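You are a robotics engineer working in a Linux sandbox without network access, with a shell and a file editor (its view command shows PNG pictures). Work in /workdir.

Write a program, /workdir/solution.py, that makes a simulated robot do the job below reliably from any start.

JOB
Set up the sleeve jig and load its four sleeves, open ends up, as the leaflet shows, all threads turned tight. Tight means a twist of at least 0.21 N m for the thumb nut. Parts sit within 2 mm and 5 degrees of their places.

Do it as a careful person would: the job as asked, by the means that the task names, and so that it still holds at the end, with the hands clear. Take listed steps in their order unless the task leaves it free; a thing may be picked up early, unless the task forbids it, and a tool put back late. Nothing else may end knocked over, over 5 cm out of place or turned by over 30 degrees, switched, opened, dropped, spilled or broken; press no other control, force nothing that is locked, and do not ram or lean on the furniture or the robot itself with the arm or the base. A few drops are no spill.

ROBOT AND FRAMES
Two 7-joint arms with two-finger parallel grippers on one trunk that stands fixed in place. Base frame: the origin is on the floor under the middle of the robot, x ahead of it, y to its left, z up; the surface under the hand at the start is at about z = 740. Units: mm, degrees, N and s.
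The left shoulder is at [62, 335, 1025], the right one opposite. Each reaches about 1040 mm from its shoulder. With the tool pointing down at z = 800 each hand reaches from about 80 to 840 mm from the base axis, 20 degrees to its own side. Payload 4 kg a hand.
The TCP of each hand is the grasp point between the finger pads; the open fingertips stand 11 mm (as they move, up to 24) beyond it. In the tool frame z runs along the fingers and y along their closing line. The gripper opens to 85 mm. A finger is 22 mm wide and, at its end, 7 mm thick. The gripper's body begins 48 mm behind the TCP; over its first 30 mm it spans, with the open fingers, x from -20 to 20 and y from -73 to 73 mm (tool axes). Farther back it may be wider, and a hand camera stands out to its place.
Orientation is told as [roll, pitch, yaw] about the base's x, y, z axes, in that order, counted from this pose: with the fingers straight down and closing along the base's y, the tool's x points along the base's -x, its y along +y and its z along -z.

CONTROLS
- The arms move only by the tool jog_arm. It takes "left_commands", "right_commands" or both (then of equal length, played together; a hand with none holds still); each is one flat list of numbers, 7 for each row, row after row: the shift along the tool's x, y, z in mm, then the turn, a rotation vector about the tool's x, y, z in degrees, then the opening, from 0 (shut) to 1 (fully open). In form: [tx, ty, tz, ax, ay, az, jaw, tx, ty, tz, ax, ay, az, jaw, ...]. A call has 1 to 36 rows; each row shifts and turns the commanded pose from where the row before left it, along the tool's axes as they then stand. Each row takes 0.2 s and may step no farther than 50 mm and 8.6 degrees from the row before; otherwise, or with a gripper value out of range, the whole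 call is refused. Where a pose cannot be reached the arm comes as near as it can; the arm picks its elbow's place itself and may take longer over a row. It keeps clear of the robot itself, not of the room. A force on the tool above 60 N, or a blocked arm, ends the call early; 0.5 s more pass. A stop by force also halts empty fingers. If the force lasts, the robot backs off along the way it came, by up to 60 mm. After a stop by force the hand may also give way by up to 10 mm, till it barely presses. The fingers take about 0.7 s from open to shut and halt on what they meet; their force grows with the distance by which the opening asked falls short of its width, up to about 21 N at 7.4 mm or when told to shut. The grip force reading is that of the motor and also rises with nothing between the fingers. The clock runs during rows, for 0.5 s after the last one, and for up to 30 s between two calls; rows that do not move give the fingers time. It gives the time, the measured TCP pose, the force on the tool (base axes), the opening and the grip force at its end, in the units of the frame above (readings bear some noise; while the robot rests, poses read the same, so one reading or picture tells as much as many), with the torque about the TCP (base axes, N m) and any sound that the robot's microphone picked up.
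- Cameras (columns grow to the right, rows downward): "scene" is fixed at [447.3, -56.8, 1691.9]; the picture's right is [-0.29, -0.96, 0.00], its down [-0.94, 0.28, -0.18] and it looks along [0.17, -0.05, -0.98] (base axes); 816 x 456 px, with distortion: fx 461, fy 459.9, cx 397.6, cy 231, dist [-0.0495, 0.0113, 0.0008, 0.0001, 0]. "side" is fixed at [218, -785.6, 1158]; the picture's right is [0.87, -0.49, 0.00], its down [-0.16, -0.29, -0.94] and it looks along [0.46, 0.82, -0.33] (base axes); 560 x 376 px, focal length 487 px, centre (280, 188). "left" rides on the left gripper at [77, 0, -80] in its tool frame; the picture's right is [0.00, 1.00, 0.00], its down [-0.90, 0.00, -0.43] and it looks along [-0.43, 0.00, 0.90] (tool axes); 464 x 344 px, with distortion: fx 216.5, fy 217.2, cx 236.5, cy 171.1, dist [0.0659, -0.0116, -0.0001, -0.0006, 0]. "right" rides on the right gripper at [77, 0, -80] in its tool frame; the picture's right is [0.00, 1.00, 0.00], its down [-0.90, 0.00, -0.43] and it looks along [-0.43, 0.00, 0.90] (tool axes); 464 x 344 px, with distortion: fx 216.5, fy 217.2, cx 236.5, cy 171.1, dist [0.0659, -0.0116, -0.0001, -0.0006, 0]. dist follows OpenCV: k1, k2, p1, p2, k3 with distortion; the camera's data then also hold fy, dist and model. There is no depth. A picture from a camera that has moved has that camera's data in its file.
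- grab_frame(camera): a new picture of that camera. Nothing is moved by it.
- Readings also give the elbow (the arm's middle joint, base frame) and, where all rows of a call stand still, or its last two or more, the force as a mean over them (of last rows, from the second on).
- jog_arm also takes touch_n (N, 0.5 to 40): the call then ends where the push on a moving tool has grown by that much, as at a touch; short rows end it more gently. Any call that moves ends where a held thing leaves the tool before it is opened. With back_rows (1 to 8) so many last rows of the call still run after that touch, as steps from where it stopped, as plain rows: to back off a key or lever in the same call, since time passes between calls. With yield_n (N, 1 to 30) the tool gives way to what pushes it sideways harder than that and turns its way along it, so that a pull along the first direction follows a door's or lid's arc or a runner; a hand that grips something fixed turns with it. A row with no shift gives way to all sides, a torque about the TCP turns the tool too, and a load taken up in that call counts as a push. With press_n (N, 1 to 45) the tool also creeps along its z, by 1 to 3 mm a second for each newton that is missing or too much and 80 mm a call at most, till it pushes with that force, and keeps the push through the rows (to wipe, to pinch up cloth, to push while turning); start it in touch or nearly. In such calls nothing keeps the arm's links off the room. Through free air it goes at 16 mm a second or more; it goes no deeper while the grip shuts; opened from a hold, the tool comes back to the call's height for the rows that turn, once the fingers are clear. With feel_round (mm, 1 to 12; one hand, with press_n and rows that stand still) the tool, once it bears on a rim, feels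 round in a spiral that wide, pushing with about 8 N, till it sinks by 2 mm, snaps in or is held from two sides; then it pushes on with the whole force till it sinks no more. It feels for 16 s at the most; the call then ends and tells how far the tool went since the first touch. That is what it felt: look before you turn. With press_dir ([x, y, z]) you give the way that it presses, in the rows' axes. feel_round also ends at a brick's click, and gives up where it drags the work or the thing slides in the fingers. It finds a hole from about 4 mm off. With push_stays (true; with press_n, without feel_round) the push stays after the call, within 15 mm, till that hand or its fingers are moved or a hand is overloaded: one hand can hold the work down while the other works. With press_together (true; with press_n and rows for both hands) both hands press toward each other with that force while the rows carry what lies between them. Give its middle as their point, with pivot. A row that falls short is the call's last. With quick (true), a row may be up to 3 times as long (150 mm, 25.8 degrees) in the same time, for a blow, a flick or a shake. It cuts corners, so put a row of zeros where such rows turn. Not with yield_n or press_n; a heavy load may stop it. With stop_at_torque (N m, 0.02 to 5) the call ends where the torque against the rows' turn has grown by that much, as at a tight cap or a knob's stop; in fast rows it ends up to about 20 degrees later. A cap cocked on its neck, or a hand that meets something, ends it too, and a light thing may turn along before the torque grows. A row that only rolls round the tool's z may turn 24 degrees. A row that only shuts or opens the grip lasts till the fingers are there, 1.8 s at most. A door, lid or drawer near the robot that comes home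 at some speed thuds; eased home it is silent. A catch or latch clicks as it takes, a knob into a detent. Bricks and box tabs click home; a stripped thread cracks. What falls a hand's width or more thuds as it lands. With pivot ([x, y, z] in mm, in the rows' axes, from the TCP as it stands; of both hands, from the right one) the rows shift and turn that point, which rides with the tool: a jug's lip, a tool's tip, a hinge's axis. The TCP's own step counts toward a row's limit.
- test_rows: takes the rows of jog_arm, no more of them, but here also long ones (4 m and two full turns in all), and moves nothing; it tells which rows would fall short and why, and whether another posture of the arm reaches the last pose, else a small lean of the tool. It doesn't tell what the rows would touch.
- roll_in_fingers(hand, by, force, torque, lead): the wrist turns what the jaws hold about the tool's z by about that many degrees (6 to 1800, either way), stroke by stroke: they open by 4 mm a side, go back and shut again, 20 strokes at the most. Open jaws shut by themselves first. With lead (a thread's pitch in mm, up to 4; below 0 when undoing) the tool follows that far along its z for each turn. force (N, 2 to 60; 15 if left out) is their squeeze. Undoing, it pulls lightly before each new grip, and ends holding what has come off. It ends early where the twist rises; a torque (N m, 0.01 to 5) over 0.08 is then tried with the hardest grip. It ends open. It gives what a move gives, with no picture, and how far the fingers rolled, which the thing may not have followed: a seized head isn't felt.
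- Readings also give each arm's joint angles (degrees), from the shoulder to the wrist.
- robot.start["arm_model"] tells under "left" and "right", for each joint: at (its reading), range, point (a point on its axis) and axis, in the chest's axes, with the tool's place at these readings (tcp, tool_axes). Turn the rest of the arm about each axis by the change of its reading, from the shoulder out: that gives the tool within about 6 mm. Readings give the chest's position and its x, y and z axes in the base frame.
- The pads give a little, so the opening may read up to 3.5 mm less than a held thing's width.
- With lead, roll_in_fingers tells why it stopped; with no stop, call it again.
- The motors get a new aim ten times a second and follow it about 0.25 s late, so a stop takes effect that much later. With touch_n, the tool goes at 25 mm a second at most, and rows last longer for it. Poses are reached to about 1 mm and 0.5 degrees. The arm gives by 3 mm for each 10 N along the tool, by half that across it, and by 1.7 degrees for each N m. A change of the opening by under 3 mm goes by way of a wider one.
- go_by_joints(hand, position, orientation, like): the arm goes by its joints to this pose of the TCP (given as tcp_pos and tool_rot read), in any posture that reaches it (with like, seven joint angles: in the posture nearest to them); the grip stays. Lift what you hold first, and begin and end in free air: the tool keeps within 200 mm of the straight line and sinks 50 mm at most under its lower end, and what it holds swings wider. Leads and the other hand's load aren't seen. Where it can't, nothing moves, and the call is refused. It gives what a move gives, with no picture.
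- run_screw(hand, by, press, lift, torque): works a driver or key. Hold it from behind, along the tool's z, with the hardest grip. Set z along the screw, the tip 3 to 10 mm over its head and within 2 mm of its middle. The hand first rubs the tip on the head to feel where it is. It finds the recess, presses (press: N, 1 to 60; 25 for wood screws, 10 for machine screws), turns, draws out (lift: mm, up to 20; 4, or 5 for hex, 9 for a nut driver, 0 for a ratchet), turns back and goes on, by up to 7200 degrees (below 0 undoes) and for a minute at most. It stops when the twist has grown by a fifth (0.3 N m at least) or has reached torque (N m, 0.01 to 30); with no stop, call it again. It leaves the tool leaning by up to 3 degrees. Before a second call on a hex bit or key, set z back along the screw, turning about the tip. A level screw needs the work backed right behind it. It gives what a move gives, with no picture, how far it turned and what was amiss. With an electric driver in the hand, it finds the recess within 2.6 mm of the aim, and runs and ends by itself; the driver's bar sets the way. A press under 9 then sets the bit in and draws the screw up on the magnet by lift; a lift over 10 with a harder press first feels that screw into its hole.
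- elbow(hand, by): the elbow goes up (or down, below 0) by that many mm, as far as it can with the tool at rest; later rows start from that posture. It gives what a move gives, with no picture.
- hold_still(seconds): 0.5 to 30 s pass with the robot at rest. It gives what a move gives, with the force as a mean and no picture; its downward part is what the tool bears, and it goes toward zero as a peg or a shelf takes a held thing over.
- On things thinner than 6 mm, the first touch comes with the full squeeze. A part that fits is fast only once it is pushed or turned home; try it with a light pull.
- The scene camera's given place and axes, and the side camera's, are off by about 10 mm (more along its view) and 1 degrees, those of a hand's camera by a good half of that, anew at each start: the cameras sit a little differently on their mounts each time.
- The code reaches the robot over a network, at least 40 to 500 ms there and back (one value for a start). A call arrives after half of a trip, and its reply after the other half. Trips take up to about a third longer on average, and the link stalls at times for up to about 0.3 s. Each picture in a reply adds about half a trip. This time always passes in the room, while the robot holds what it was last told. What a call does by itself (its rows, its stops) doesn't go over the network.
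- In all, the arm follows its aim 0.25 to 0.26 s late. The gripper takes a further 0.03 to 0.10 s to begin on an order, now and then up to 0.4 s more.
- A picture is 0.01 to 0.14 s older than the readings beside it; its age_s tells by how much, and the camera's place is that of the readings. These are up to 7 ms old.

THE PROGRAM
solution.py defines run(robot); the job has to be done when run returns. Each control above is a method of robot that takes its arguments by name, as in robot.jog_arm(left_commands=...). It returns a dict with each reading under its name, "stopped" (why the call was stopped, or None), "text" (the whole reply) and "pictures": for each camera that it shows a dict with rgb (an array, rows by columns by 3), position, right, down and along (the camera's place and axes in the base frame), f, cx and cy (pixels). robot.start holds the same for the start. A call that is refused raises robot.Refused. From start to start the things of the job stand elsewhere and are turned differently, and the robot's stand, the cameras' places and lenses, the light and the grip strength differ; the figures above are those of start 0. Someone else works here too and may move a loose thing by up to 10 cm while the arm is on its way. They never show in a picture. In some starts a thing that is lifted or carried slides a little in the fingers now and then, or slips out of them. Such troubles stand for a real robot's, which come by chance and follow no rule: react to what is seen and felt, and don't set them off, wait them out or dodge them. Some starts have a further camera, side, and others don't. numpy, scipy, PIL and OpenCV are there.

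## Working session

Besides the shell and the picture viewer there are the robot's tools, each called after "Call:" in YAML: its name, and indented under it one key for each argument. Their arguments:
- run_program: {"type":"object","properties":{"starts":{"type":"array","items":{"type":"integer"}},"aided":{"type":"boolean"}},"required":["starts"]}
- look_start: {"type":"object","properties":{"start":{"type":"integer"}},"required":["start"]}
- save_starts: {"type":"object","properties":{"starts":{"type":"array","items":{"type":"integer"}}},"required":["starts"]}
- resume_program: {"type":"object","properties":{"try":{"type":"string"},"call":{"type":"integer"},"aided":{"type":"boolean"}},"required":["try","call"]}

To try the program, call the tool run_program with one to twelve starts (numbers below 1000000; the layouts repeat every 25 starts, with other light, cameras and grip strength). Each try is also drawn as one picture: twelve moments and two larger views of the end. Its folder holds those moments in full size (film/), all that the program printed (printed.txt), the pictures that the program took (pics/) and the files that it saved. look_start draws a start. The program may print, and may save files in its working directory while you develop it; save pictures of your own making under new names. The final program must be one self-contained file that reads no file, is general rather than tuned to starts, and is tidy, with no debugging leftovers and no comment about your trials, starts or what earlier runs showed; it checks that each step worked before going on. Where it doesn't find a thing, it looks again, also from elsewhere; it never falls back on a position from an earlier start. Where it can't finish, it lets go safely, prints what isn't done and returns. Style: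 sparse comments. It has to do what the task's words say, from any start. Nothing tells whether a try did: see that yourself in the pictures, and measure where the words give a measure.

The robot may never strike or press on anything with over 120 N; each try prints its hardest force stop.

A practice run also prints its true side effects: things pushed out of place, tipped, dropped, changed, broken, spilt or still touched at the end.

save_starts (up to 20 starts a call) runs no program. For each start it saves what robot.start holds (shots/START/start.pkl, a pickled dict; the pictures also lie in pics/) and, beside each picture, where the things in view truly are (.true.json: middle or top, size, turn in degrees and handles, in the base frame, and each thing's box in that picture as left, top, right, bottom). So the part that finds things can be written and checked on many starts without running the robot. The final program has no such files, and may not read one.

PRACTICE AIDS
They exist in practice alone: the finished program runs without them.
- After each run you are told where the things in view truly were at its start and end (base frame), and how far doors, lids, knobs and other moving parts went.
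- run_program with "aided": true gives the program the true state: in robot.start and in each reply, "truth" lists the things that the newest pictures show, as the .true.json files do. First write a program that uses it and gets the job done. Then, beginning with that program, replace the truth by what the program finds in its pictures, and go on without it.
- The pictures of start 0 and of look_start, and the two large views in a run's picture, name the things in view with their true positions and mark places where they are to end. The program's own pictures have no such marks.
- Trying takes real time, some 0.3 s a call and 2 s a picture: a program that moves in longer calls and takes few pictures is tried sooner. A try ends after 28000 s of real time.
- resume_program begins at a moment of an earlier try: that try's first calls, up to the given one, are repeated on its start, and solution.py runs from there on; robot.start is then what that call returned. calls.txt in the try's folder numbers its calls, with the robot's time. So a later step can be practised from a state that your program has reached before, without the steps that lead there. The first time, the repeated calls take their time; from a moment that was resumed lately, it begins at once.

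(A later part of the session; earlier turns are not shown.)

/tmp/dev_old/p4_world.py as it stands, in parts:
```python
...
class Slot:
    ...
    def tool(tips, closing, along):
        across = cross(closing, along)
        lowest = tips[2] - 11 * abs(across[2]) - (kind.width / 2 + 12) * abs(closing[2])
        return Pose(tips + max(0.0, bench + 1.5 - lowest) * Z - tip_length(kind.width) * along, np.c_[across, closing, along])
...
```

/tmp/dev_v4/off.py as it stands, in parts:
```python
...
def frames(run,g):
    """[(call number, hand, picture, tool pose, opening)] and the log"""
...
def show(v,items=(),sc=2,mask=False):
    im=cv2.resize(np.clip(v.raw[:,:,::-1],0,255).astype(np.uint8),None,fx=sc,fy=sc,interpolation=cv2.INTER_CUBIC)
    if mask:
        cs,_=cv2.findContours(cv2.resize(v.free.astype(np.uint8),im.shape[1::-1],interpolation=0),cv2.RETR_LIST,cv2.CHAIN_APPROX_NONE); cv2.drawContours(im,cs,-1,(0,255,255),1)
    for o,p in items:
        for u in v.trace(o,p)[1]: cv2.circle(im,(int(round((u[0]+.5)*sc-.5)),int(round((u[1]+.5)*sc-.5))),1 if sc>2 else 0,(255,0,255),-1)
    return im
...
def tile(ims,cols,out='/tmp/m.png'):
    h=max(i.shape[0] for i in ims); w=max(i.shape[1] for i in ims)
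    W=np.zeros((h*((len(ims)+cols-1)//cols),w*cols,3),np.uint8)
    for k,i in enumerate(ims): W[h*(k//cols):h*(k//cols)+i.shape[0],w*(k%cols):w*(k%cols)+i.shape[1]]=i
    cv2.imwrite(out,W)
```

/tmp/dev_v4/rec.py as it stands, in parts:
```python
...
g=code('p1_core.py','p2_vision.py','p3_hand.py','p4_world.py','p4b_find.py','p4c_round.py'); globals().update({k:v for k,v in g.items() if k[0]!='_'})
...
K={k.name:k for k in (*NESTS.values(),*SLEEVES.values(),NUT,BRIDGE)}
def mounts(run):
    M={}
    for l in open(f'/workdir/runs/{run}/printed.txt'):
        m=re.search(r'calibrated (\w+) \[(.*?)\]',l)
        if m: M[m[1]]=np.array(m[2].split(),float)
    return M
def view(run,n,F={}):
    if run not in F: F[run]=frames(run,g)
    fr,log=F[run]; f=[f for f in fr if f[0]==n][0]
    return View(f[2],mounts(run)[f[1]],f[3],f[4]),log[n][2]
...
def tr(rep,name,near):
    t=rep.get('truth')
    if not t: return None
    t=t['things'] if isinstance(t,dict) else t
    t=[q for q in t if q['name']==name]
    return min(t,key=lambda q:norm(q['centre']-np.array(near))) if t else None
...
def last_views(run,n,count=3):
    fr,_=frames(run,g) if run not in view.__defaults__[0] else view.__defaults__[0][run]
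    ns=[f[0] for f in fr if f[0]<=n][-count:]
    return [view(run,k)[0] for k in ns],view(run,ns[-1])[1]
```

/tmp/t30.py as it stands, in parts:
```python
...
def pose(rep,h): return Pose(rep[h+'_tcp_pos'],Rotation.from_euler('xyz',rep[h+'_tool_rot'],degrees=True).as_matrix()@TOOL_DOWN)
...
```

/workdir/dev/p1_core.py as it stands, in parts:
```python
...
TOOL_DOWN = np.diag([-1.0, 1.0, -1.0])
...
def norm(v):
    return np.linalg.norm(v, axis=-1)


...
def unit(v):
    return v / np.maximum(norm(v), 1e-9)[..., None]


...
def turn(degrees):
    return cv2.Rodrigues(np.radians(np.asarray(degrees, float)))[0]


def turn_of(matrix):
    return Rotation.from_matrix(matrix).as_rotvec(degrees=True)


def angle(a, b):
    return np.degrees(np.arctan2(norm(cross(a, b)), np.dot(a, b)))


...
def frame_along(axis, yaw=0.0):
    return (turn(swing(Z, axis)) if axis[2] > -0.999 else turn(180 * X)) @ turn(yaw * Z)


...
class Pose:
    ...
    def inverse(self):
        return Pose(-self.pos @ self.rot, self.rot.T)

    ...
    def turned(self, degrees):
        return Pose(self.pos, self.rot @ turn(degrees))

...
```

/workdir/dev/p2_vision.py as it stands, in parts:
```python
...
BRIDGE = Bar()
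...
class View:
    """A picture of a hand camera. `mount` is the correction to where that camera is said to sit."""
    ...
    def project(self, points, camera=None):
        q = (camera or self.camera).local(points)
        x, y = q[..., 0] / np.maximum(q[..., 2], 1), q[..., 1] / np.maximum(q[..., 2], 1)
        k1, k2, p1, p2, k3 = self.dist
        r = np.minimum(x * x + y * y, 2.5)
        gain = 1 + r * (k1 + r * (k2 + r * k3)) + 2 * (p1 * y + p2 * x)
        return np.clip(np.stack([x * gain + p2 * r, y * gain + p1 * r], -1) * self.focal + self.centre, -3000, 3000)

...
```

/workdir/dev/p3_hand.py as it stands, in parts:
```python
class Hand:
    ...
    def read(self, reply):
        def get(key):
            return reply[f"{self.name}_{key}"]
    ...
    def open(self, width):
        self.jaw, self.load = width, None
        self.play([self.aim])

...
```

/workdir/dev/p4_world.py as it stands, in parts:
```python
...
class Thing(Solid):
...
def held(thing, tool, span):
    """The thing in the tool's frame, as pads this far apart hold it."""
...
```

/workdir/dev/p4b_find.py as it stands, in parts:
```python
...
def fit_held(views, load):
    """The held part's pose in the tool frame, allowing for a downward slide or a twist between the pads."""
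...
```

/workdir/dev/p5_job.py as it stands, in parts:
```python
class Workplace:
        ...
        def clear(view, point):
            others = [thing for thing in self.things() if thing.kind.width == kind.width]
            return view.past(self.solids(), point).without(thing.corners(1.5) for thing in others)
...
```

```bash
cd /workdir; grep -n "kept" runs/01[34]*/printed.txt -A1 | grep -B1 "held.*sleeve" | grep -v '^--' | sed -E 's/runs\///; s/\/printed.txt//; s/jig .*//' | paste - - | awk '{$2=$2};1' | sed -E 's/ 01[34]_start[0-9]+-[0-9]+-\[[0-9]+ [0-9]+\] held / /' | cut -c1-220; cat > /tmp/t63.py <<'E'
exec(open('/workdir/dev/rec.py').read())
ims=[]
for a in sys.argv[1:]:
    run,n=a.split(':'); V,rep=last_views(run,int(n),2)
    for v in V:
        im=show(v,sc=4); u=v.project(v.tool([0,0,35])).astype(int)
        ims.append(im[(u[1]-70)*4:(u[1]+50)*4,(u[0]-40)*4:(u[0]+40)*4])
tile(ims,4)
E
python3 /tmp/t63.py 014_start27:229 014_start27:192 014_start27:208 014_start27:336
```

```text
013_start31:80:[193 703] kept 0.61 slid 0.65 [3.6 0.3 0.2] [ 0.1 7.7 -0. ] 9.41 aluminium sleeve [0.1 0.4 0. ] [-0.2 -0.4 0. ] truth-est [ 0.4 -0.1 -0.2] tilt 0 yaw 15.0
013_start31:87:[208 732] kept 0.51 slid 0.61 [-0.8 0.4 1.8] [ 0. -1.1 0. ] 3.2 copper sleeve [-0.3 0.3 -0.2] [-0. 0.1 -0. ] truth-est [ 0.8 -1.6 -0.9] tilt 0 yaw 104.0
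013_start31:94:[224 761] kept 0.44 slid 0.49 [3.2 0.3 1.7] [-0. 8.5 0. ] 10.54 aluminium sleeve [-0.1 0.4 -0.1] [-0.1 -0.4 -0. ] truth-est [-0.1 -0.1 0.4] tilt 0 yaw 105.0
013_start31:101:[241 791] kept 0.43 slid 0.44 [3.4 0.2 0.9] [ 0.3 8.1 -0. ] 10.3 copper sleeve [-0.3 0.5 -0.2] [ 0. -0.5 0. ] truth-est [ 0.5 -0.4 -0.3] tilt 0 yaw 105.0
013_start43:90:[238 759] kept 0.46 slid 0.61 [-0.7 -0.2 3. ] [ 0. -1.2 0. ] 3.33 aluminium sleeve [ 0. -0.2 0. ] [ 0.1 0.7 -0. ] truth-est [ 0.2 -0.5 0.4] tilt 0 yaw 120.0
013_start43:97:[257 790] kept 0.46 slid 0.55 [-0.3 -0.1 1.8] [ 0.1 -1. 0. ] 3.07 copper sleeve [-0.2 -0.1 -0.1] [-0. 0.6 -0. ] truth-est [-0.2 -0.4 -0.3] tilt 1 yaw 120.0
013_start43:105:[275 820] kept 0.38 slid 0.52 [-0.6 -0.1 2.1] [ 0. -1.3 0. ] 3.13 aluminium sleeve [-0.2 -0.2 -0.1] [ 0.1 0.5 -0. ] truth-est [-0.5 -1. 0.1] tilt 0 yaw 105.0
013_start43:112:[296 852] kept 0.52 slid 0.54 [ 2.4 -0.2 1.7] [-0.2 6.8 0. ] 7.91 copper sleeve [ 0. -0.3 0. ] [-0. -0.9 0. ] truth-est [-0.1 0.5 -0.4] tilt 0 yaw 105.0
013_start44:88:[214 706] kept 0.34 slid 0.39 [ 8.2 0.2 -0.7] [ 0.2 19.4 -0. ] 21.17 aluminium sleeve [-0.2 0.4 -0.1] [ 0.2 -0.1 -0. ] truth-est [ 0.5 0.4 -0.3] tilt 0 yaw 120.0
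013_start44:95:[234 739] kept 0.38 slid 0.46 [ 7. -0.1 0.1] [ 0.3 16.7 -0. ] 18.55 copper sleeve [-0.2 0.3 -0.1] [ 0.1 -0.2 -0. ] truth-est [ 0.4 0.7 -0.5] tilt 0 yaw 105.0
013_start44:102:[255 772] kept 0.31 slid 0.4 [ 7.8 0.3 -1.2] [ 0.2 17.8 -0. ] 19.84 aluminium sleeve [-0.4 0.4 -0.3] [-0.1 0.4 -0. ] truth-est [0.1 0.4 0.1] tilt 0 yaw 105.0
013_start44:109:[270 798] kept 0.42 slid 0.47 [-11.4 0.2 -5.9] [ -0.1 -27.1 -0. ] 34.12 copper sleeve [-0. 0.4 -0. ] [ 0.2 -0.2 0. ] truth-est [-0.4 0.7 -0.3] tilt 0 yaw 105.0
013_start49:86:[212 737] kept 0.63 slid 0.63 [-0.1 -0.4 1. ] [-0.2 -0. -0. ] 1.13 aluminium sleeve [ 0.1 -0.3 0. ] [ 0.2 -0.2 -0. ] truth-est [ 0.3 -1. -0.1] tilt 0 yaw 120.0
013_start49:93:[229 765] kept 0.59 slid 0.62 [-0.5 -0.5 -0.9] [-0. -1.3 0. ] 1.56 copper sleeve [-0.3 -0.5 -0.2] [-0. 0.2 0. ] truth-est [-0.1 -0.1 0.1] tilt 1 yaw 120.0
013_start49:100:[246 792] kept 0.66 slid 0.64 [ 0.1 -0.3 -1. ] [-0. -0.2 0. ] 0.21 aluminium sleeve [-0.3 -0.3 -0.2] [-0.1 0.1 0. ] truth-est [-0.3 -1. 0.4] tilt 1 yaw 120.0
013_start49:107:[265 820] kept 0.52 slid 0.52 [-0.6 -0.2 0. ] [-0. -0.2 0. ] 0.31 copper sleeve [-0.3 -0.2 -0.2] [ 0. -0.2 0. ] truth-est [-0.6 -0.6 -0.2] tilt 0 yaw 105.0
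014_start27:79:[192 672] kept 0.59 slid 0.65 [-0.5 0.3 1.1] [ 0.4 -0.5 0. ] 1.45 aluminium sleeve [0. 0.1 0. ] [-0.3 -0.7 -0. ] truth-est [-0. -0.4 -0.5] tilt 0 yaw 120.0
014_start27:86:[208 701] kept 0.57 slid 0.65 [2.4 0.4 1.7] [-0. 7. 0.] 8.89 copper sleeve [-0.1 0.2 -0.1] [-0.1 -0.7 -0. ] truth-est [ 0.3 -0.3 -0.3] tilt 0 yaw 120.0
014_start27:94:[229 741] kept 0.2 slid 0.31 [11.2 -0. -1.9] [-0. 27.1 0. ] 31.56 aluminium sleeve [11.2 -0. -1.9] [-0.1 27.1 0. ] truth-est [11.7 0.4 -2.8] tilt 0 yaw 120.0
014_start27:142:[336 1038] kept 0.52 slid 0.57 [2.5 0.2 0.9] [-0.4 6.9 0. ] 8.9 copper sleeve [-0.4 0.1 -0.2] [ 0.2 -0.5 0. ] truth-est [ 0.4 -0. -0.7] tilt 1 yaw 105.0
014_start27:175:[387 1174] kept 0.61 slid 0.75 [ 8.2 -0. -0.6] [-0. 13.9 -0. ] 19.04 aluminium sleeve [-0. 0.6 -0. ] [ 0. -0.6 0. ] truth-est [ 0.7 0.1 -1.7] tilt 0 yaw 59.0
014_start28:78:[192 698] kept 0.5 slid 0.52 [-0.6 -0.6 0. ] [ 0. -0.2 -0. ] 0.32 aluminium sleeve [-0.3 -0.6 -0.2] [-0.3 -0.5 0. ] truth-est [-0.4 -0.7 -0.7] tilt 0 yaw 120.0
014_start28:85:[208 730] kept 0.38 slid 0.41 [-12.6 -0.1 0.6] [ 0.2 -28.9 0.1] 31.69 copper sleeve [-0.4 -0.6 -0.2] [-0.1 -0.2 -0. ] truth-est [-0. 0.1 -0.8] tilt 0 yaw 96.0
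014_start28:92:[224 762] kept 0.61 slid 0.62 [-0.6 -0.6 -0. ] [ 0.1 -0.9 0. ] 1.11 aluminium sleeve [-0.1 -0.6 -0.1] [-0.1 -0.1 -0. ] truth-est [-0.3 -0.1 -0.9] tilt 0 yaw 105.0
014_start28:99:[245 799] kept 0.54 slid 0.56 [-0.6 -0.4 0. ] [-0. -0.3 -0. ] 0.39 copper sleeve [-0.3 -0.4 -0.2] [ 0.1 -0.3 0. ] truth-est [-0.6 -0. -1.6] tilt 0 yaw 105.0
014_start32:83:[197 746] kept 0.31 slid 0.32 [5.5 0. 1.1] [ 0.3 14.8 -0. ] 17.02 aluminium sleeve [-0.2 0.2 -0.1] [-0.4 -0.8 -0. ] truth-est [ 0.2 0.2 -0.3] tilt 0 yaw 120.0
014_start32:90:[212 778] kept 0.36 slid 0.41 [-0.7 0.2 -1.1] [-0.1 -1. -0. ] 1.25 copper sleeve [-0.6 0.2 -0.3] [-0.3 -0. 0. ] truth-est [ 0.5 0.2 -0. ] tilt 1 yaw 121.0
014_start32:97:[228 810] kept 0.33 slid 0.37 [-0.7 0.3 -0. ] [-0.2 -0.6 -0. ] 0.74 aluminium sleeve [-0.3 0.2 -0.2] [-0.2 -0.5 -0. ] truth-est [ 0.2 -0.1 -0.1] tilt 0 yaw 120.0
014_start32:104:[247 846] kept 0.4 slid 0.47 [5.6 0. 1.3] [ 0.7 13.7 -0.1] 16.64 copper sleeve [-0.2 0.3 -0.1] [-0.5 -0.4 -0. ] truth-est [ 0.3 -0.3 0.2] tilt 0 yaw 105.0
014_start34:83:[216 683] kept 0.35 slid 0.41 [-0.3 -0.1 2.8] [-0. -0.7 0. ] 2.92 aluminium sleeve [ 0.3 -0.1 0.2] [-0.2 0.7 0. ] truth-est [0.3 0.3 0.3] tilt 0 yaw 120.0
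014_start34:90:[233 712] kept 0.37 slid 0.56 [-0.6 0. 2. ] [-0.1 -1.3 -0. ] 3.18 copper sleeve [-0.6 0. 2. ] [-0.2 -1.1 -0. ] truth-est [ 0.9 -0.8 2.8] tilt 1 yaw 120.0
014_start34:97:[253 743] kept 0.57 slid 0.65 [-0.4 -0. 1.8] [-0. -0.9 0. ] 2.67 aluminium sleeve [-0.1 -0. -0.1] [-0.1 0.8 0. ] truth-est [0.3 0. 0.8] tilt 0 yaw 105.0
014_start34:104:[270 771] kept 0.38 slid 0.56 [ 2.6 -0.2 3.9] [ 0.2 6.4 -0. ] 9.01 copper sleeve [ 2.6 -0.2 3.9] [ 0. 6.5 -0. ] truth-est [-0.2 2. 4.5] tilt 0 yaw 105.0
014_start34:108:[281 784] kept 0.44 slid 0.75 [-3.8 -0. -0.9] [-0.1 -7.7 0. ] 9.0 copper sleeve [-3.8 -0. -0.9] [-0.2 -7.4 0. ] truth-est [ 0.5 -2.1 2.8] tilt 7 yaw 105.0
014_start37:80:[187 633] kept 0.24 slid 0.4 [-0.8 -0. 2.9] [-0. -1. -0.] 3.03 aluminium sleeve [-0.8 -0. 2.9] [-0. -0.6 -0. ] truth-est [ 0.5 -0.5 3.8] tilt 0 yaw 120.0
014_start37:87:[206 664] kept 0.33 slid 0.47 [-0.8 -0.1 1.9] [ 0.1 -1.2 0. ] 2.89 copper sleeve [-0.3 -0.2 -0.2] [-0.1 0.2 0. ] truth-est [-0.2 -0.6 0.9] tilt 0 yaw 120.0
014_start37:94:[222 691] kept 0.58 slid 0.58 [-0.5 -0.2 0.1] [-0. -0.4 -0. ] 0.49 aluminium sleeve [-0.2 -0.3 -0.1] [-0.1 -0.7 -0. ] truth-est [0.1 0.8 0.8] tilt 0 yaw 105.0
014_start37:101:[239 718] kept 0.65 slid 0.61 [2.6 0.1 1.8] [-0.2 6.8 0. ] 8.38 copper sleeve [-0.1 -0. -0. ] [-0. -0.7 0. ] truth-est [-0.2 -0.1 0.6] tilt 0 yaw 105.0
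014_start42:73:[178 755] kept 0.61 slid 0.68 [-0.5 -0.1 2.1] [ 0. -0.7 -0. ] 2.3 aluminium sleeve [ 0.1 -0.2 0.1] [-0.1 0. -0. ] truth-est [-0.3 -0.8 -0.2] tilt 1 yaw 120.0
014_start42:80:[195 790] kept 0.58 slid 0.68 [-0.6 -0.4 2. ] [-0. -0.7 -0. ] 2.39 copper sleeve [-0.1 -0.4 -0. ] [-0. -0.1 0. ] truth-est [ 0. -1. -0.5] tilt 1 yaw 120.0
014_start42:87:[213 825] kept 0.66 slid 0.7 [-0.3 -0.2 1.8] [-0.1 -0.5 0. ] 2.41 aluminium sleeve [-0. -0.1 -0. ] [-0. 0.7 0. ] truth-est [-0.6 -0.6 -1. ] tilt 0 yaw 120.0
014_start42:95:[232 862] kept 0.6 slid 0.63 [-0.1 -0.3 0.9] [0. 0.2 0. ] 0.35 copper sleeve [ 0.2 -0.3 0.2] [-0. -0. -0.] truth-est [-0.5 -0.5 0.2] tilt 0 yaw 105.0
014_start46:73:[204 711] kept 0.58 slid 0.66 [-0.1 -0.2 1.9] [ 0. -0.5 0. ] 2.6 aluminium sleeve [ 0.2 -0.2 0.1] [-0. 0.3 0. ] truth-est [ 0.2 -1. -0.2] tilt 0 yaw 120.0
014_start46:81:[223 745] kept 0.54 slid 0.65 [-0.7 -0.1 2. ] [ 0. -0.8 0. ] 2.79 copper sleeve [-0.1 -0.2 -0.1] [ 0. 0.4 -0. ] truth-est [ 0.3 -1. 0.6] tilt 0 yaw 120.0
014_start46:85:[231 757] kept 0.56 slid 0.66 [-0.6 -0.2 2. ] [-0. -0.9 0. ] 2.58 copper sleeve [ 0.1 -0.3 0.1] [ 0. 0.2 -0. ] truth-est [-0.2 -0.2 0.3] tilt 1 yaw 120.0
014_start46:92:[250 790] kept 0.72 slid 0.73 [-0.3 -0.3 0.8] [ 0. 0.3 -0. ] 0.2 aluminium sleeve [ 0.1 -0.3 0.1] [-0.1 -0.2 -0. ] truth-est [-0.7 -0.4 0.1] tilt 1 yaw 120.0
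014_start46:99:[267 819] kept 0.52 slid 0.55 [-0.7 -0.3 1. ] [ 0. -0. 0.] 0.45 copper sleeve [-0. -0.4 -0. ] [-0.1 -0.3 -0. ] truth-est [-0.4 0.7 0.3] tilt 0 yaw 105.0
```

View /tmp/m.png

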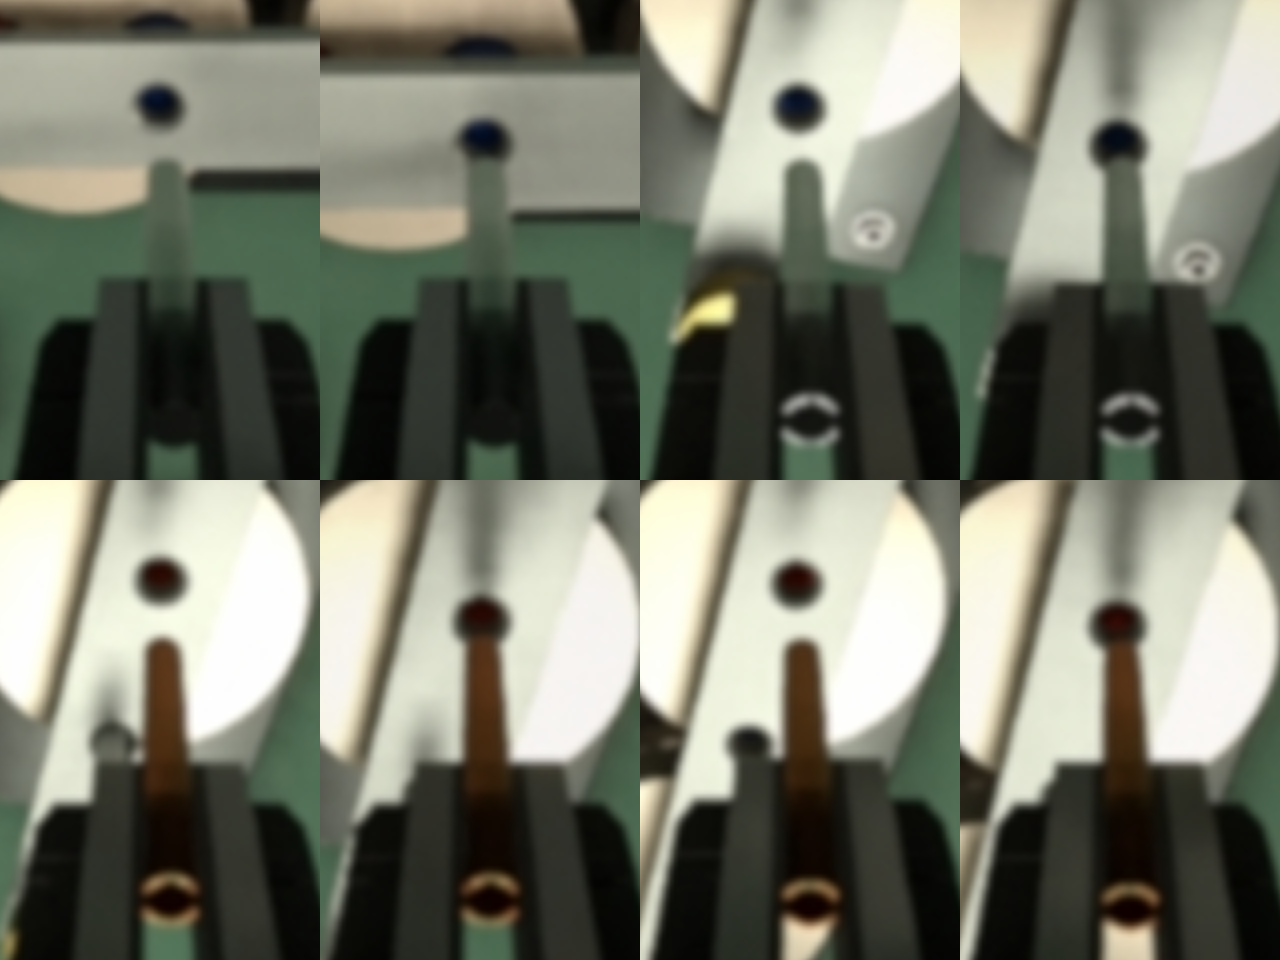

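```bash
cd /workdir; grep -l "fit_held" /tmp/t*.py; ls -t /tmp/t*.py | head -20 | tr '\n' ' '; cat $(grep -l "fit_held" /tmp/t*.py | tail -1)
```

```text
/tmp/t50.py
/tmp/t63.py /tmp/t23.py /tmp/t61.py /tmp/t62.py /tmp/t60.py /tmp/t59.py /tmp/t58.py /tmp/t57.py /tmp/t55.py /tmp/t56.py /tmp/t54.py /tmp/t53.py /tmp/t52.py /tmp/t51.py /tmp/t50.py /tmp/t49.py /tmp/t46.py /tmp/t48.py /tmp/t47.py /tmp/t45.py exec(open('/workdir/dev/rec.py').read())
out=[]
g['_dbg']=lambda *a:out.append(a)
for run in sys.argv[1:]:
  for l in open(f'/workdir/runs/{run}/printed.txt'):
    m=re.match(r'\[(\d+) \d+\] held (.*?) \[(.*?)\] \[(.*?)\] (\S+) truth-est \[(.*?)\] tilt (\d+)',l)
    if not m: continue
    n,name=int(m[1]),m[2]; k=K[name]; v,rep=view(run,n); q=tr(rep,name,v.tool.pos)
    if q['tilt'] not in (0,1,2,3,178,179,180): continue
    true=v.tool.inverse()@Pose(q['centre']); true.pos[1]=0
    if k is not BRIDGE:
        ax=unit(true.axis*[1,0,1]); true.rot=np.c_[cross(Y,ax),Y,ax]
    res=[]
    pads=Pose([0,0,14]); down=unit(v.tool.rot.T@-Z*[1,0,1])
    for slide,tilt in ((0,0),(4,0),(8,0),(0,8),(0,-8),(4,6)):
        before=pads.turned(-tilt*Y)@pads.inverse()@(true+-slide*down)
        p=fit_held(v,Thing(k,before)); foot=lambda p:p(-k.height/2*Z)
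        e=(v.tool.rot@(foot(p)-foot(true)))
        res.append(f"{norm(e[:2]):4.1f}/{e[2]:5.1f} ({out[-1][1]:.2f} {out[-1][3]:.2f})")
    print(run[9:],n,name[:10].ljust(10),round(lean_of(v.tool)),*res)
```

```bash
cd /workdir; cat > /tmp/t64.py <<'E'
"""collect two-view held cases"""
exec(open('/workdir/dev/rec.py').read())
cases=[]
for run in sys.argv[2:]:
  fr,log=frames(run,g); last=None; first=False
  def pose_of(rep,h): return Pose(rep[h+'_tcp_pos'],Rotation.from_euler('xyz',rep[h+'_tool_rot'],degrees=True).as_matrix()@TOOL_DOWN)
  for l in open(f'/workdir/runs/{run}/printed.txt'):
    m=re.match(r'\[(\d+) \d+\] examined (.*?) \[(.*?)\] \[(.*?)\].*?tilt (\d+) yaw (\S+)',l)
    if m: last=m; first=True
    m=re.match(r'\[(\d+) \d+\] held (.*?) \[',l)
    if not m or not first or last[2]!=m[2]: continue
    first=False
    n,name=int(m[1]),m[2]; k=K[name]; V,rep=last_views(run,n,2); h=log[n][1]['camera']
    q=tr(rep,name,V[1].tool.pos)
    shut=next(i for i in range(int(last[1]),n) if h+'_commands' in log[i][1] and log[i][1][h+'_commands'][6]==0)
    ax=unit(np.array(last[4].split(),float)); p=Pose(np.array(last[3].split(),float),frame_along(ax))
    if k is BRIDGE: p=Pose(p.pos,turn((float(last[6])+90)*Z))
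    load=held(Thing(k,p),pose_of(log[shut][2],h),log[shut][2][h+'_opening'])
    for v in V: v.colours=None; v.light=None
    cases.append((run,n,name,[dict(v.__dict__,stated=(v.stated.pos,v.stated.rot),camera=(v.camera.pos,v.camera.rot),tool=(v.tool.pos,v.tool.rot)) for v in V],(load.pose.pos,load.pose.rot),q))
  view.__defaults__[0].clear()
pickle.dump(cases,open(sys.argv[1],'wb')); print(len(cases))
E
python3 /tmp/t64.py /tmp/held1.pkl $(ls runs | grep -E '^01[34]'); ls -la /tmp/held1.pkl
cat > /tmp/t65.py <<'E'
exec(open('/workdir/dev/rec.py').read())
out=[]
g['_dbg']=lambda *a:out.append(a)
C=sum((pickle.load(open(f,'rb')) for f in sys.argv[2:]),[]); part=int(sys.argv[1])
def mk(d):
    v=View.__new__(View); v.__dict__.update(d)
    for a in ('stated','camera','tool'): setattr(v,a,Pose(*d[a]))
    return v
stat={}
for run,n,name,V,lp,q in C[part::2]:
    k=K[name]; V=[mk(d) for d in V]; prior=Pose(*lp); tool=V[1].tool
    if q is None: continue
    off=np.array(q['centre'])-tool(prior.pos); real=norm(off)>4 or (k is not BRIDGE and abs(q['tilt']-angle((tool@prior).axis,Z))>3)
    pads=Pose([0,0,14]); down=unit(tool.rot.T@-Z*[1,0,1]); res=[]
    for slide,tilt in ((0,0),(5,0),(8,4),(4,-6),(0,8))[:1 if real else 9]:
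        before=pads.turned(-tilt*Y)@pads.inverse()@(prior+-slide*down)
        p=fit_held(V,Thing(k,before)); foot=lambda p:p(-k.height/2*Z)
        e=(tool.rot@(foot(p)-foot(prior))); a=norm(turn_of(p.rot@prior.rot.T))
        bad=norm(e[:2])>2 or abs(e[2])>4.5 or a>3.5
        if not real: stat.setdefault((name.split()[-1],slide,tilt),[]).append(bad)
        if real or (bad and slide==tilt==0): print('REAL' if real else 'FALSE',run,n,name,'true off',off,q['tilt'],'got',tool.rot@(p.pos-prior.pos),round(a,1),np.array(out[-1][1:4:2]))
pickle.dump(stat,open(f'/tmp/stat{part}.pkl','wb'))
E
cat > /tmp/r65.sh <<'E'
python3 /tmp/t65.py 0 /tmp/held*.pkl & python3 /tmp/t65.py 1 /tmp/held*.pkl; wait
python3 - <<'F'
import pickle
a,b=(pickle.load(open(f'/tmp/stat{i}.pkl','rb')) for i in (0,1))
for name in ('nest','bridge','nut','sleeve'): print(name,[f"{k[1:]}: {sum(a[k]+b.get(k,[]))}/{len(a[k]+b.get(k,[]))}" for k in a if k[0]==name])
F
E
time sh /tmp/r65.sh
```

```text
148
-rw-r--r-- 1 agent agent 992485162 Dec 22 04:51 /tmp/held1.pkl
FALSE 013_start49 124 guide bridge true off [-0.44 -1.01 -0.78] 1 got [ 0.29  0.53 -0.87] 4.9 [0.3 0.6]
REAL 014_start36 169 thumb nut true off [-0.93 -0.78 -9.9 ] 6 got [-0.12  0.24 -9.04] 4.2 [0.15 0.51]
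FALSE 014_start38 72 red nest true off [ 0.93 -0.22 -0.3 ] 1 got [ 0.32  0.25 -8.02] 0.4 [0.2  0.68]
FALSE 014_start34 270 copper sleeve true off [ 0.67 -0.46  0.6 ] 0 got [ 0.98 -2.94 -3.66] 7.5 [0.38 0.55]
REAL 014_start36 240 thumb nut true off [-0.06 -0.34 -9.19] 0 got [-0.09 -0.28 -7.99] 4.2 [0.3  0.71]
nest ['(0, 0): 1/64', '(5, 0): 17/64', '(8, 4): 16/64', '(4, -6): 21/64', '(0, 8): 58/64']
bridge ['(0, 0): 1/13', '(5, 0): 4/13', '(8, 4): 7/13', '(4, -6): 4/13', '(0, 8): 3/13']
nut ['(0, 0): 0/24', '(5, 0): 11/24', '(8, 4): 10/24', '(4, -6): 13/24', '(0, 8): 18/24']
sleeve ['(0, 0): 1/45', '(5, 0): 17/45', '(8, 4): 17/45', '(4, -6): 16/45', '(0, 8): 22/45']
real	1m15.487s
user	2m24.319s
sys	0m1.999s
```

```bash
cd /workdir; python3 /tmp/t63.py 014_start38:72 014_start36:169 014_start36:137 014_start36:240 013_start49:124 014_start48:74; sed -n 1,40p runs/014_start38/printed.txt | cut -c1-200 | grep -A6 "^\[72 "
```

```text
[72 166] kept 0.19 slid 0.68 [-1.3 -0.5  7.9] [-0.2  0.2 -0. ] 8.34
[72 166] held red nest [-1.3 -0.5  7.9] [-0.2  0.4 -0. ] truth-est [ 0.6 -0.5  7.8] tilt 1 yaw 80.0 jig [ 0.   0.5 -0. ] -0.08 0.8
red nest 30 mm left of the middle: the red nest has slid too far in the fingers
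[76 170] kept 0.68 slid 0.69 [ 0.2 -0.3 -1. ] [-0.  -0.2 -0. ] 0.57
[76 170] set aside 0 [497.7  31.8 740.8] 150.0 [-4.6 -7.9  0. ]
```

View /tmp/m.png

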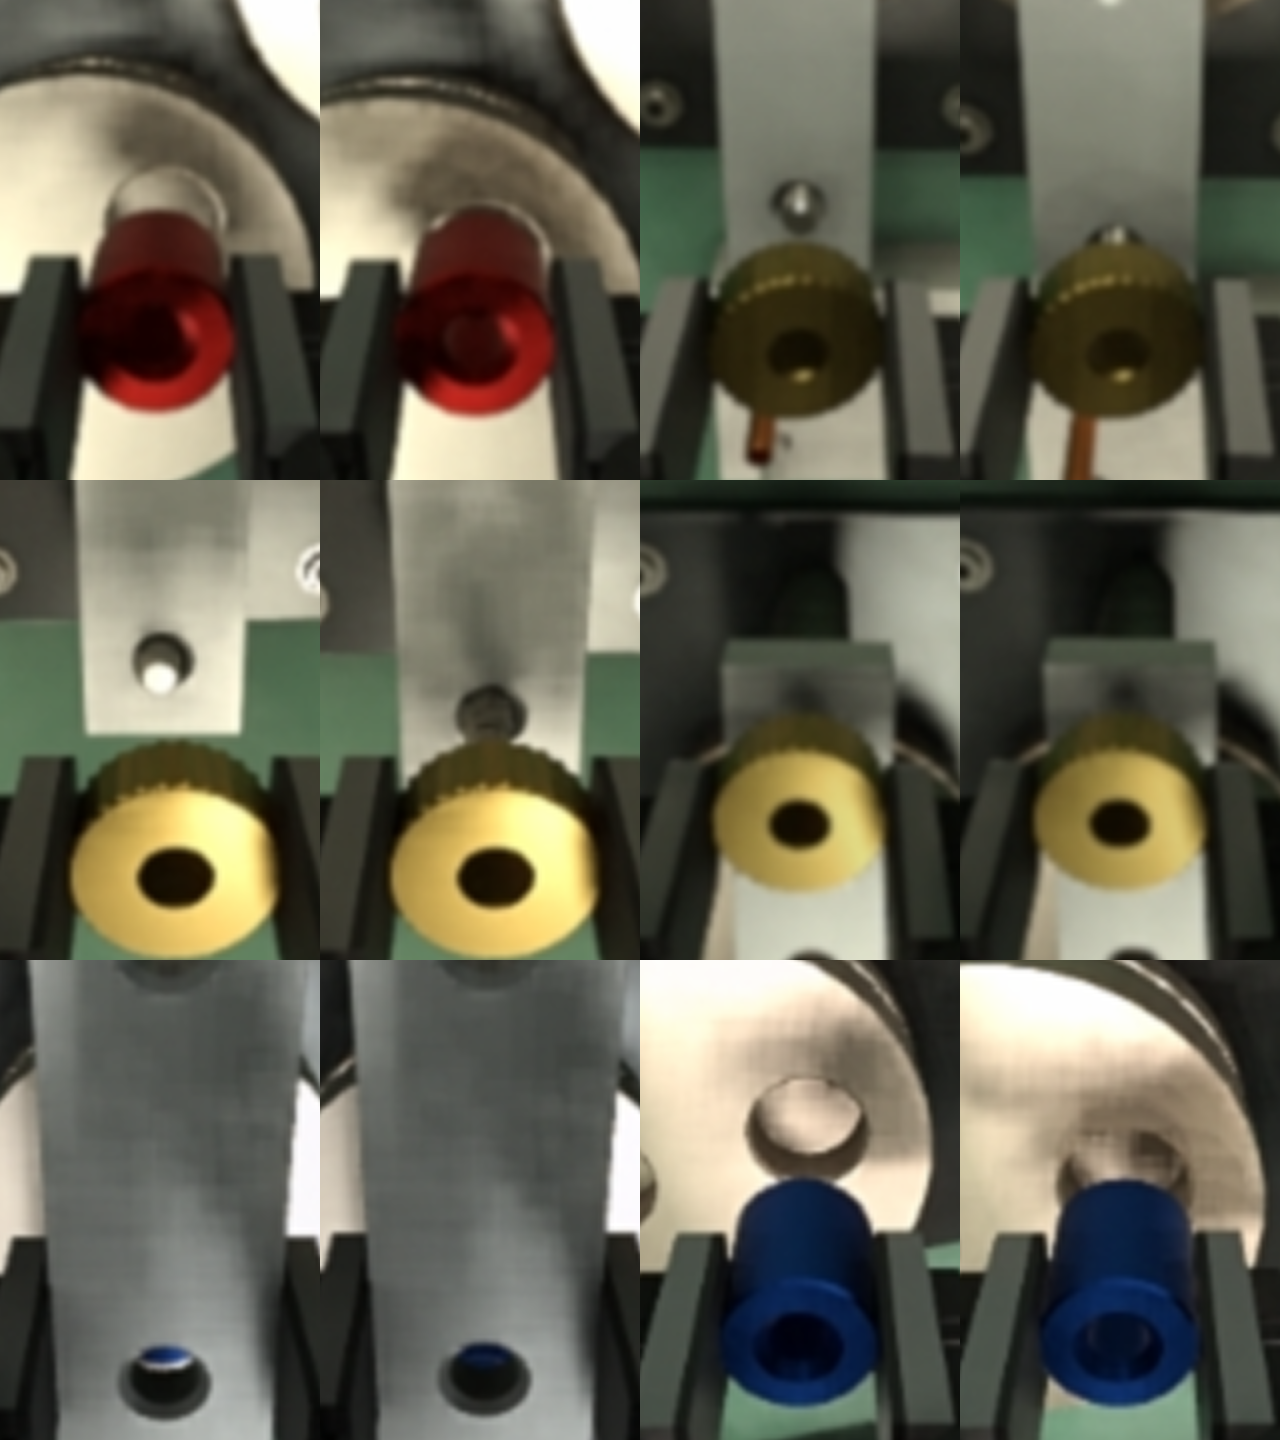

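```bash
cd /workdir; sed -n 1,50p runs/014_start38/printed.txt | cut -c1-200 | grep -B6 -A12 "^\[72 " | head -30; sed -n 62,78p runs/014_start38/calls.log | cut -c1-200; cat > /tmp/t66.py <<'E'
exec(open('/workdir/dev/rec.py').read())
C=pickle.load(open('/tmp/held1.pkl','rb'))
def mk(d):
    v=View.__new__(View); v.__dict__.update(d)
    for a in ('stated','camera','tool'): setattr(v,a,Pose(*d[a]))
    return v
ims=[]
for run,n,name,V,lp,q in C:
    if f'{run}:{n}' in sys.argv[1:]:
        for v in map(mk,V):
            print(run,n,Pose(*lp).pos,Pose(*lp).axis,q)
            im=show(v,[(K[name].outline,v.tool@Pose(*lp))],sc=4,mask=True); u=v.project(v.tool([0,0,35])).astype(int)
            ims.append(im[max(u[1]-70,0)*4:(u[1]+60)*4,(u[0]-40)*4:(u[0]+40)*4])
tile(ims,4)
E
python3 /tmp/t66.py 014_start38:72 014_start48:74 014_start36:137 014_start27:229
```

```text
[57 138] gap 13.02 [-0.2  0.7  0.1]
[59 142] gap 1.82 [-0.5  0.3  0.3]
[62 145] seated? blue nest 74 mm left of the middle [0.2 0.5 0. ] 0.71 1.0 open 2.7 truth-est [-2.   1.1  1.4] tilt 0 yaw -96.0
[62 145] ----- red nest 30 mm left of the middle
[62 145] grip plan left [580.1  60.8 779.8] 0.0 [ 0. 10. -0.] (22.0, 40) -71.96 slant 10.0
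[64 150] examined red nest [577.8  60.8 753.8] [-0. -0.  1.] 0.59 0.92 truth-est [-0.8  0.2 -0.8] tilt 0 yaw -55.0
[72 166] kept 0.19 slid 0.68 [-1.3 -0.5  7.9] [-0.2  0.2 -0. ] 8.34
[72 166] held red nest [-1.3 -0.5  7.9] [-0.2  0.4 -0. ] truth-est [ 0.6 -0.5  7.8] tilt 1 yaw 80.0 jig [ 0.   0.5 -0. ] -0.08 0.8
red nest 30 mm left of the middle: the red nest has slid too far in the fingers
[76 170] kept 0.68 slid 0.69 [ 0.2 -0.3 -1. ] [-0.  -0.2 -0. ] 0.57
[76 170] set aside 0 [497.7  31.8 740.8] 150.0 [-4.6 -7.9  0. ]
[82 184] ----- red nest 30 mm left of the middle
[82 184] grip plan left [495.6  33.  779.8] 150.0 [-5.  -8.7  0. ] (22.0, 40) -64.5 slant 10.0
[84 187] examined red nest [495.6  30.9 753.8] [ 0. -0.  1.] 0.61 0.88 truth-est [-2.6  1.1 -0.8] tilt 0 yaw 87.0
[91 196] kept 0.71 slid 0.76 [-0.9 -0.4  1.9] [ 0.1 -1.6  0. ] 1.34
[91 196] set aside 0 [497.7  31.8 740.8] 149.99 [-5.2 -9.3  0. ]
[95 204] ----- red nest 30 mm left of the middle
[95 204] grip plan left [495.6  33.  779.8] 150.0 [-5.  -8.7  0. ] (22.0, 40) -65.05 slant 10.0
[97 206] examined red nest [497.4  33.2 753.8] [ 0. -0.  1.] 0.54 0.88 truth-est [-1.4  0.8 -0.8] tilt 0 yaw 87.0
[106 221] kept 0.6 slid 0.69 [-1.2 -0.5  2.8] [-0.2 -1.9 -0. ] 2.01
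62 l grab_frame 
63 149.7 l jog_  [591.0 61.7 842.9] [0.0 10.0 0.0] F [-0.4 -0.1 -0.3] Tz 0.02 o 39.8 j7 139.9 
64 l grab_frame 
65 151.2 l jog_  [585.5 60.4 812.3] [0.0 10.0 0.0] F [0.9 0.2 0.4] Tz 0.03 o 39.8 j7 138.8 
66 153.9 l jog_ {'touch_n': 5} [580.4 61.5 780.2] [0.0 10.0 0.1] F [-0.4 -0.5 -0.1] Tz -0.01 o 39.8 j7 138.0 
67 155.1 l jog_  [580.4 61.4 780.3] [0.0 10.0 0.0] F [-0.1 -0.3 0.4] Tz 0.02 o 21.6 j7 138.0 
68 157.4 l jog_  [580.7 61.2 818.7] [0.0 10.0 0.1] F [-0.6 0.4 -0.3] Tz 0.01 o 21.6 j7 138.5 
69 165.0 l jog_  [605.4 -188.4 856.2] [0.3 10.1 134.8] F [-0.7 0.1 -0.8] Tz 0.03 o 21.6 j7 0.9 
70 l grab_frame 
71 166.5 l jog_  [605.3 -188.8 836.8] [0.3 10.1 134.8] F [0.1 0.4 0.1] Tz -0.01 o 21.6 j7 0.8 
72 l grab_frame 
73 168.5 l jog_  [605.5 -189.5 857.1] [0.3 10.1 134.8] F [1.0 0.0 -0.5] Tz 0.03 o 21.6 j7 0.9 
74 l grab_frame 
75 170.0 l jog_  [605.8 -189.4 872.6] [0.3 10.1 134.8] F [0.4 0.0 -0.4] Tz 0.0 o 21.6 j7 1.0 
76 l grab_frame 
77 174.6 l jog_  [494.1 33.2 812.5] [-0.3 9.2 150.0] F [-0.5 0.1 -0.7] Tz -0.02 o 21.6 j7 -7.7 
78 177.9 l jog_ {'touch_n': 2.5} [496.0 31.9 783.8] [-0.3 9.2 150.0] F [0.0 -0.3 -0.6] Tz 0.01 o 21.6 j7 -7.9 
014_start27 229 [ 0.27  0.   38.9 ] [ 0. -0. -1.] {'name': 'aluminium sleeve', 'centre': [555.0, -249.0, 865.0], 'size': [8.0, 8.0, 65.0], 'yaw': 120.0, 'tilt': 0, 'foot_top_z': [833.0, 898.0]}
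014_start27 229 [ 0.27  0.   38.9 ] [ 0. -0. -1.] {'name': 'aluminium sleeve', 'centre': [555.0, -249.0, 865.0], 'size': [8.0, 8.0, 65.0], 'yaw': 120.0, 'tilt': 0, 'foot_top_z': [833.0, 898.0]}
014_start36 137 [ 0.6 -0.  18.3] [-0.  0. -1.] {'name': 'thumb nut', 'centre': [605.0, 110.0, 847.0], 'size': [28.0, 28.0, 16.0], 'yaw': -149.0, 'tilt': 0, 'foot_top_z': [839.0, 855.0]}
014_start36 137 [ 0.6 -0.  18.3] [-0.  0. -1.] {'name': 'thumb nut', 'centre': [605.0, 110.0, 847.0], 'size': [28.0, 28.0, 16.0], 'yaw': -149.0, 'tilt': 0, 'foot_top_z': [839.0, 855.0]}
014_start38 72 [-2.04 -0.   26.55] [ 0.17  0.   -0.98] {'name': 'red nest', 'centre': [608.0, -191.0, 810.0], 'size': [22.0, 22.0, 26.0], 'yaw': 80.0, 'tilt': 1, 'foot_top_z': [796.0, 823.0]}
014_start38 72 [-2.04 -0.   26.55] [ 0.17  0.   -0.98] {'name': 'red nest', 'centre': [608.0, -191.0, 810.0], 'size': [22.0, 22.0, 26.0], 'yaw': 80.0, 'tilt': 1, 'foot_top_z': [796.0, 823.0]}
014_start48 74 [ 0.6  0.  24. ] [-0.  0. -1.] {'name': 'blue nest', 'centre': [556.0, 4.0, 811.0], 'size': [22.0, 22.0, 26.0], 'yaw': -176.0, 'tilt': 0, 'foot_top_z': [798.0, 824.0]}
014_start48 74 [ 0.6  0.  24. ] [-0.  0. -1.] {'name': 'blue nest', 'centre': [556.0, 4.0, 811.0], 'size': [22.0, 22.0, 26.0], 'yaw': -176.0, 'tilt': 0, 'foot_top_z': [798.0, 824.0]}
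```

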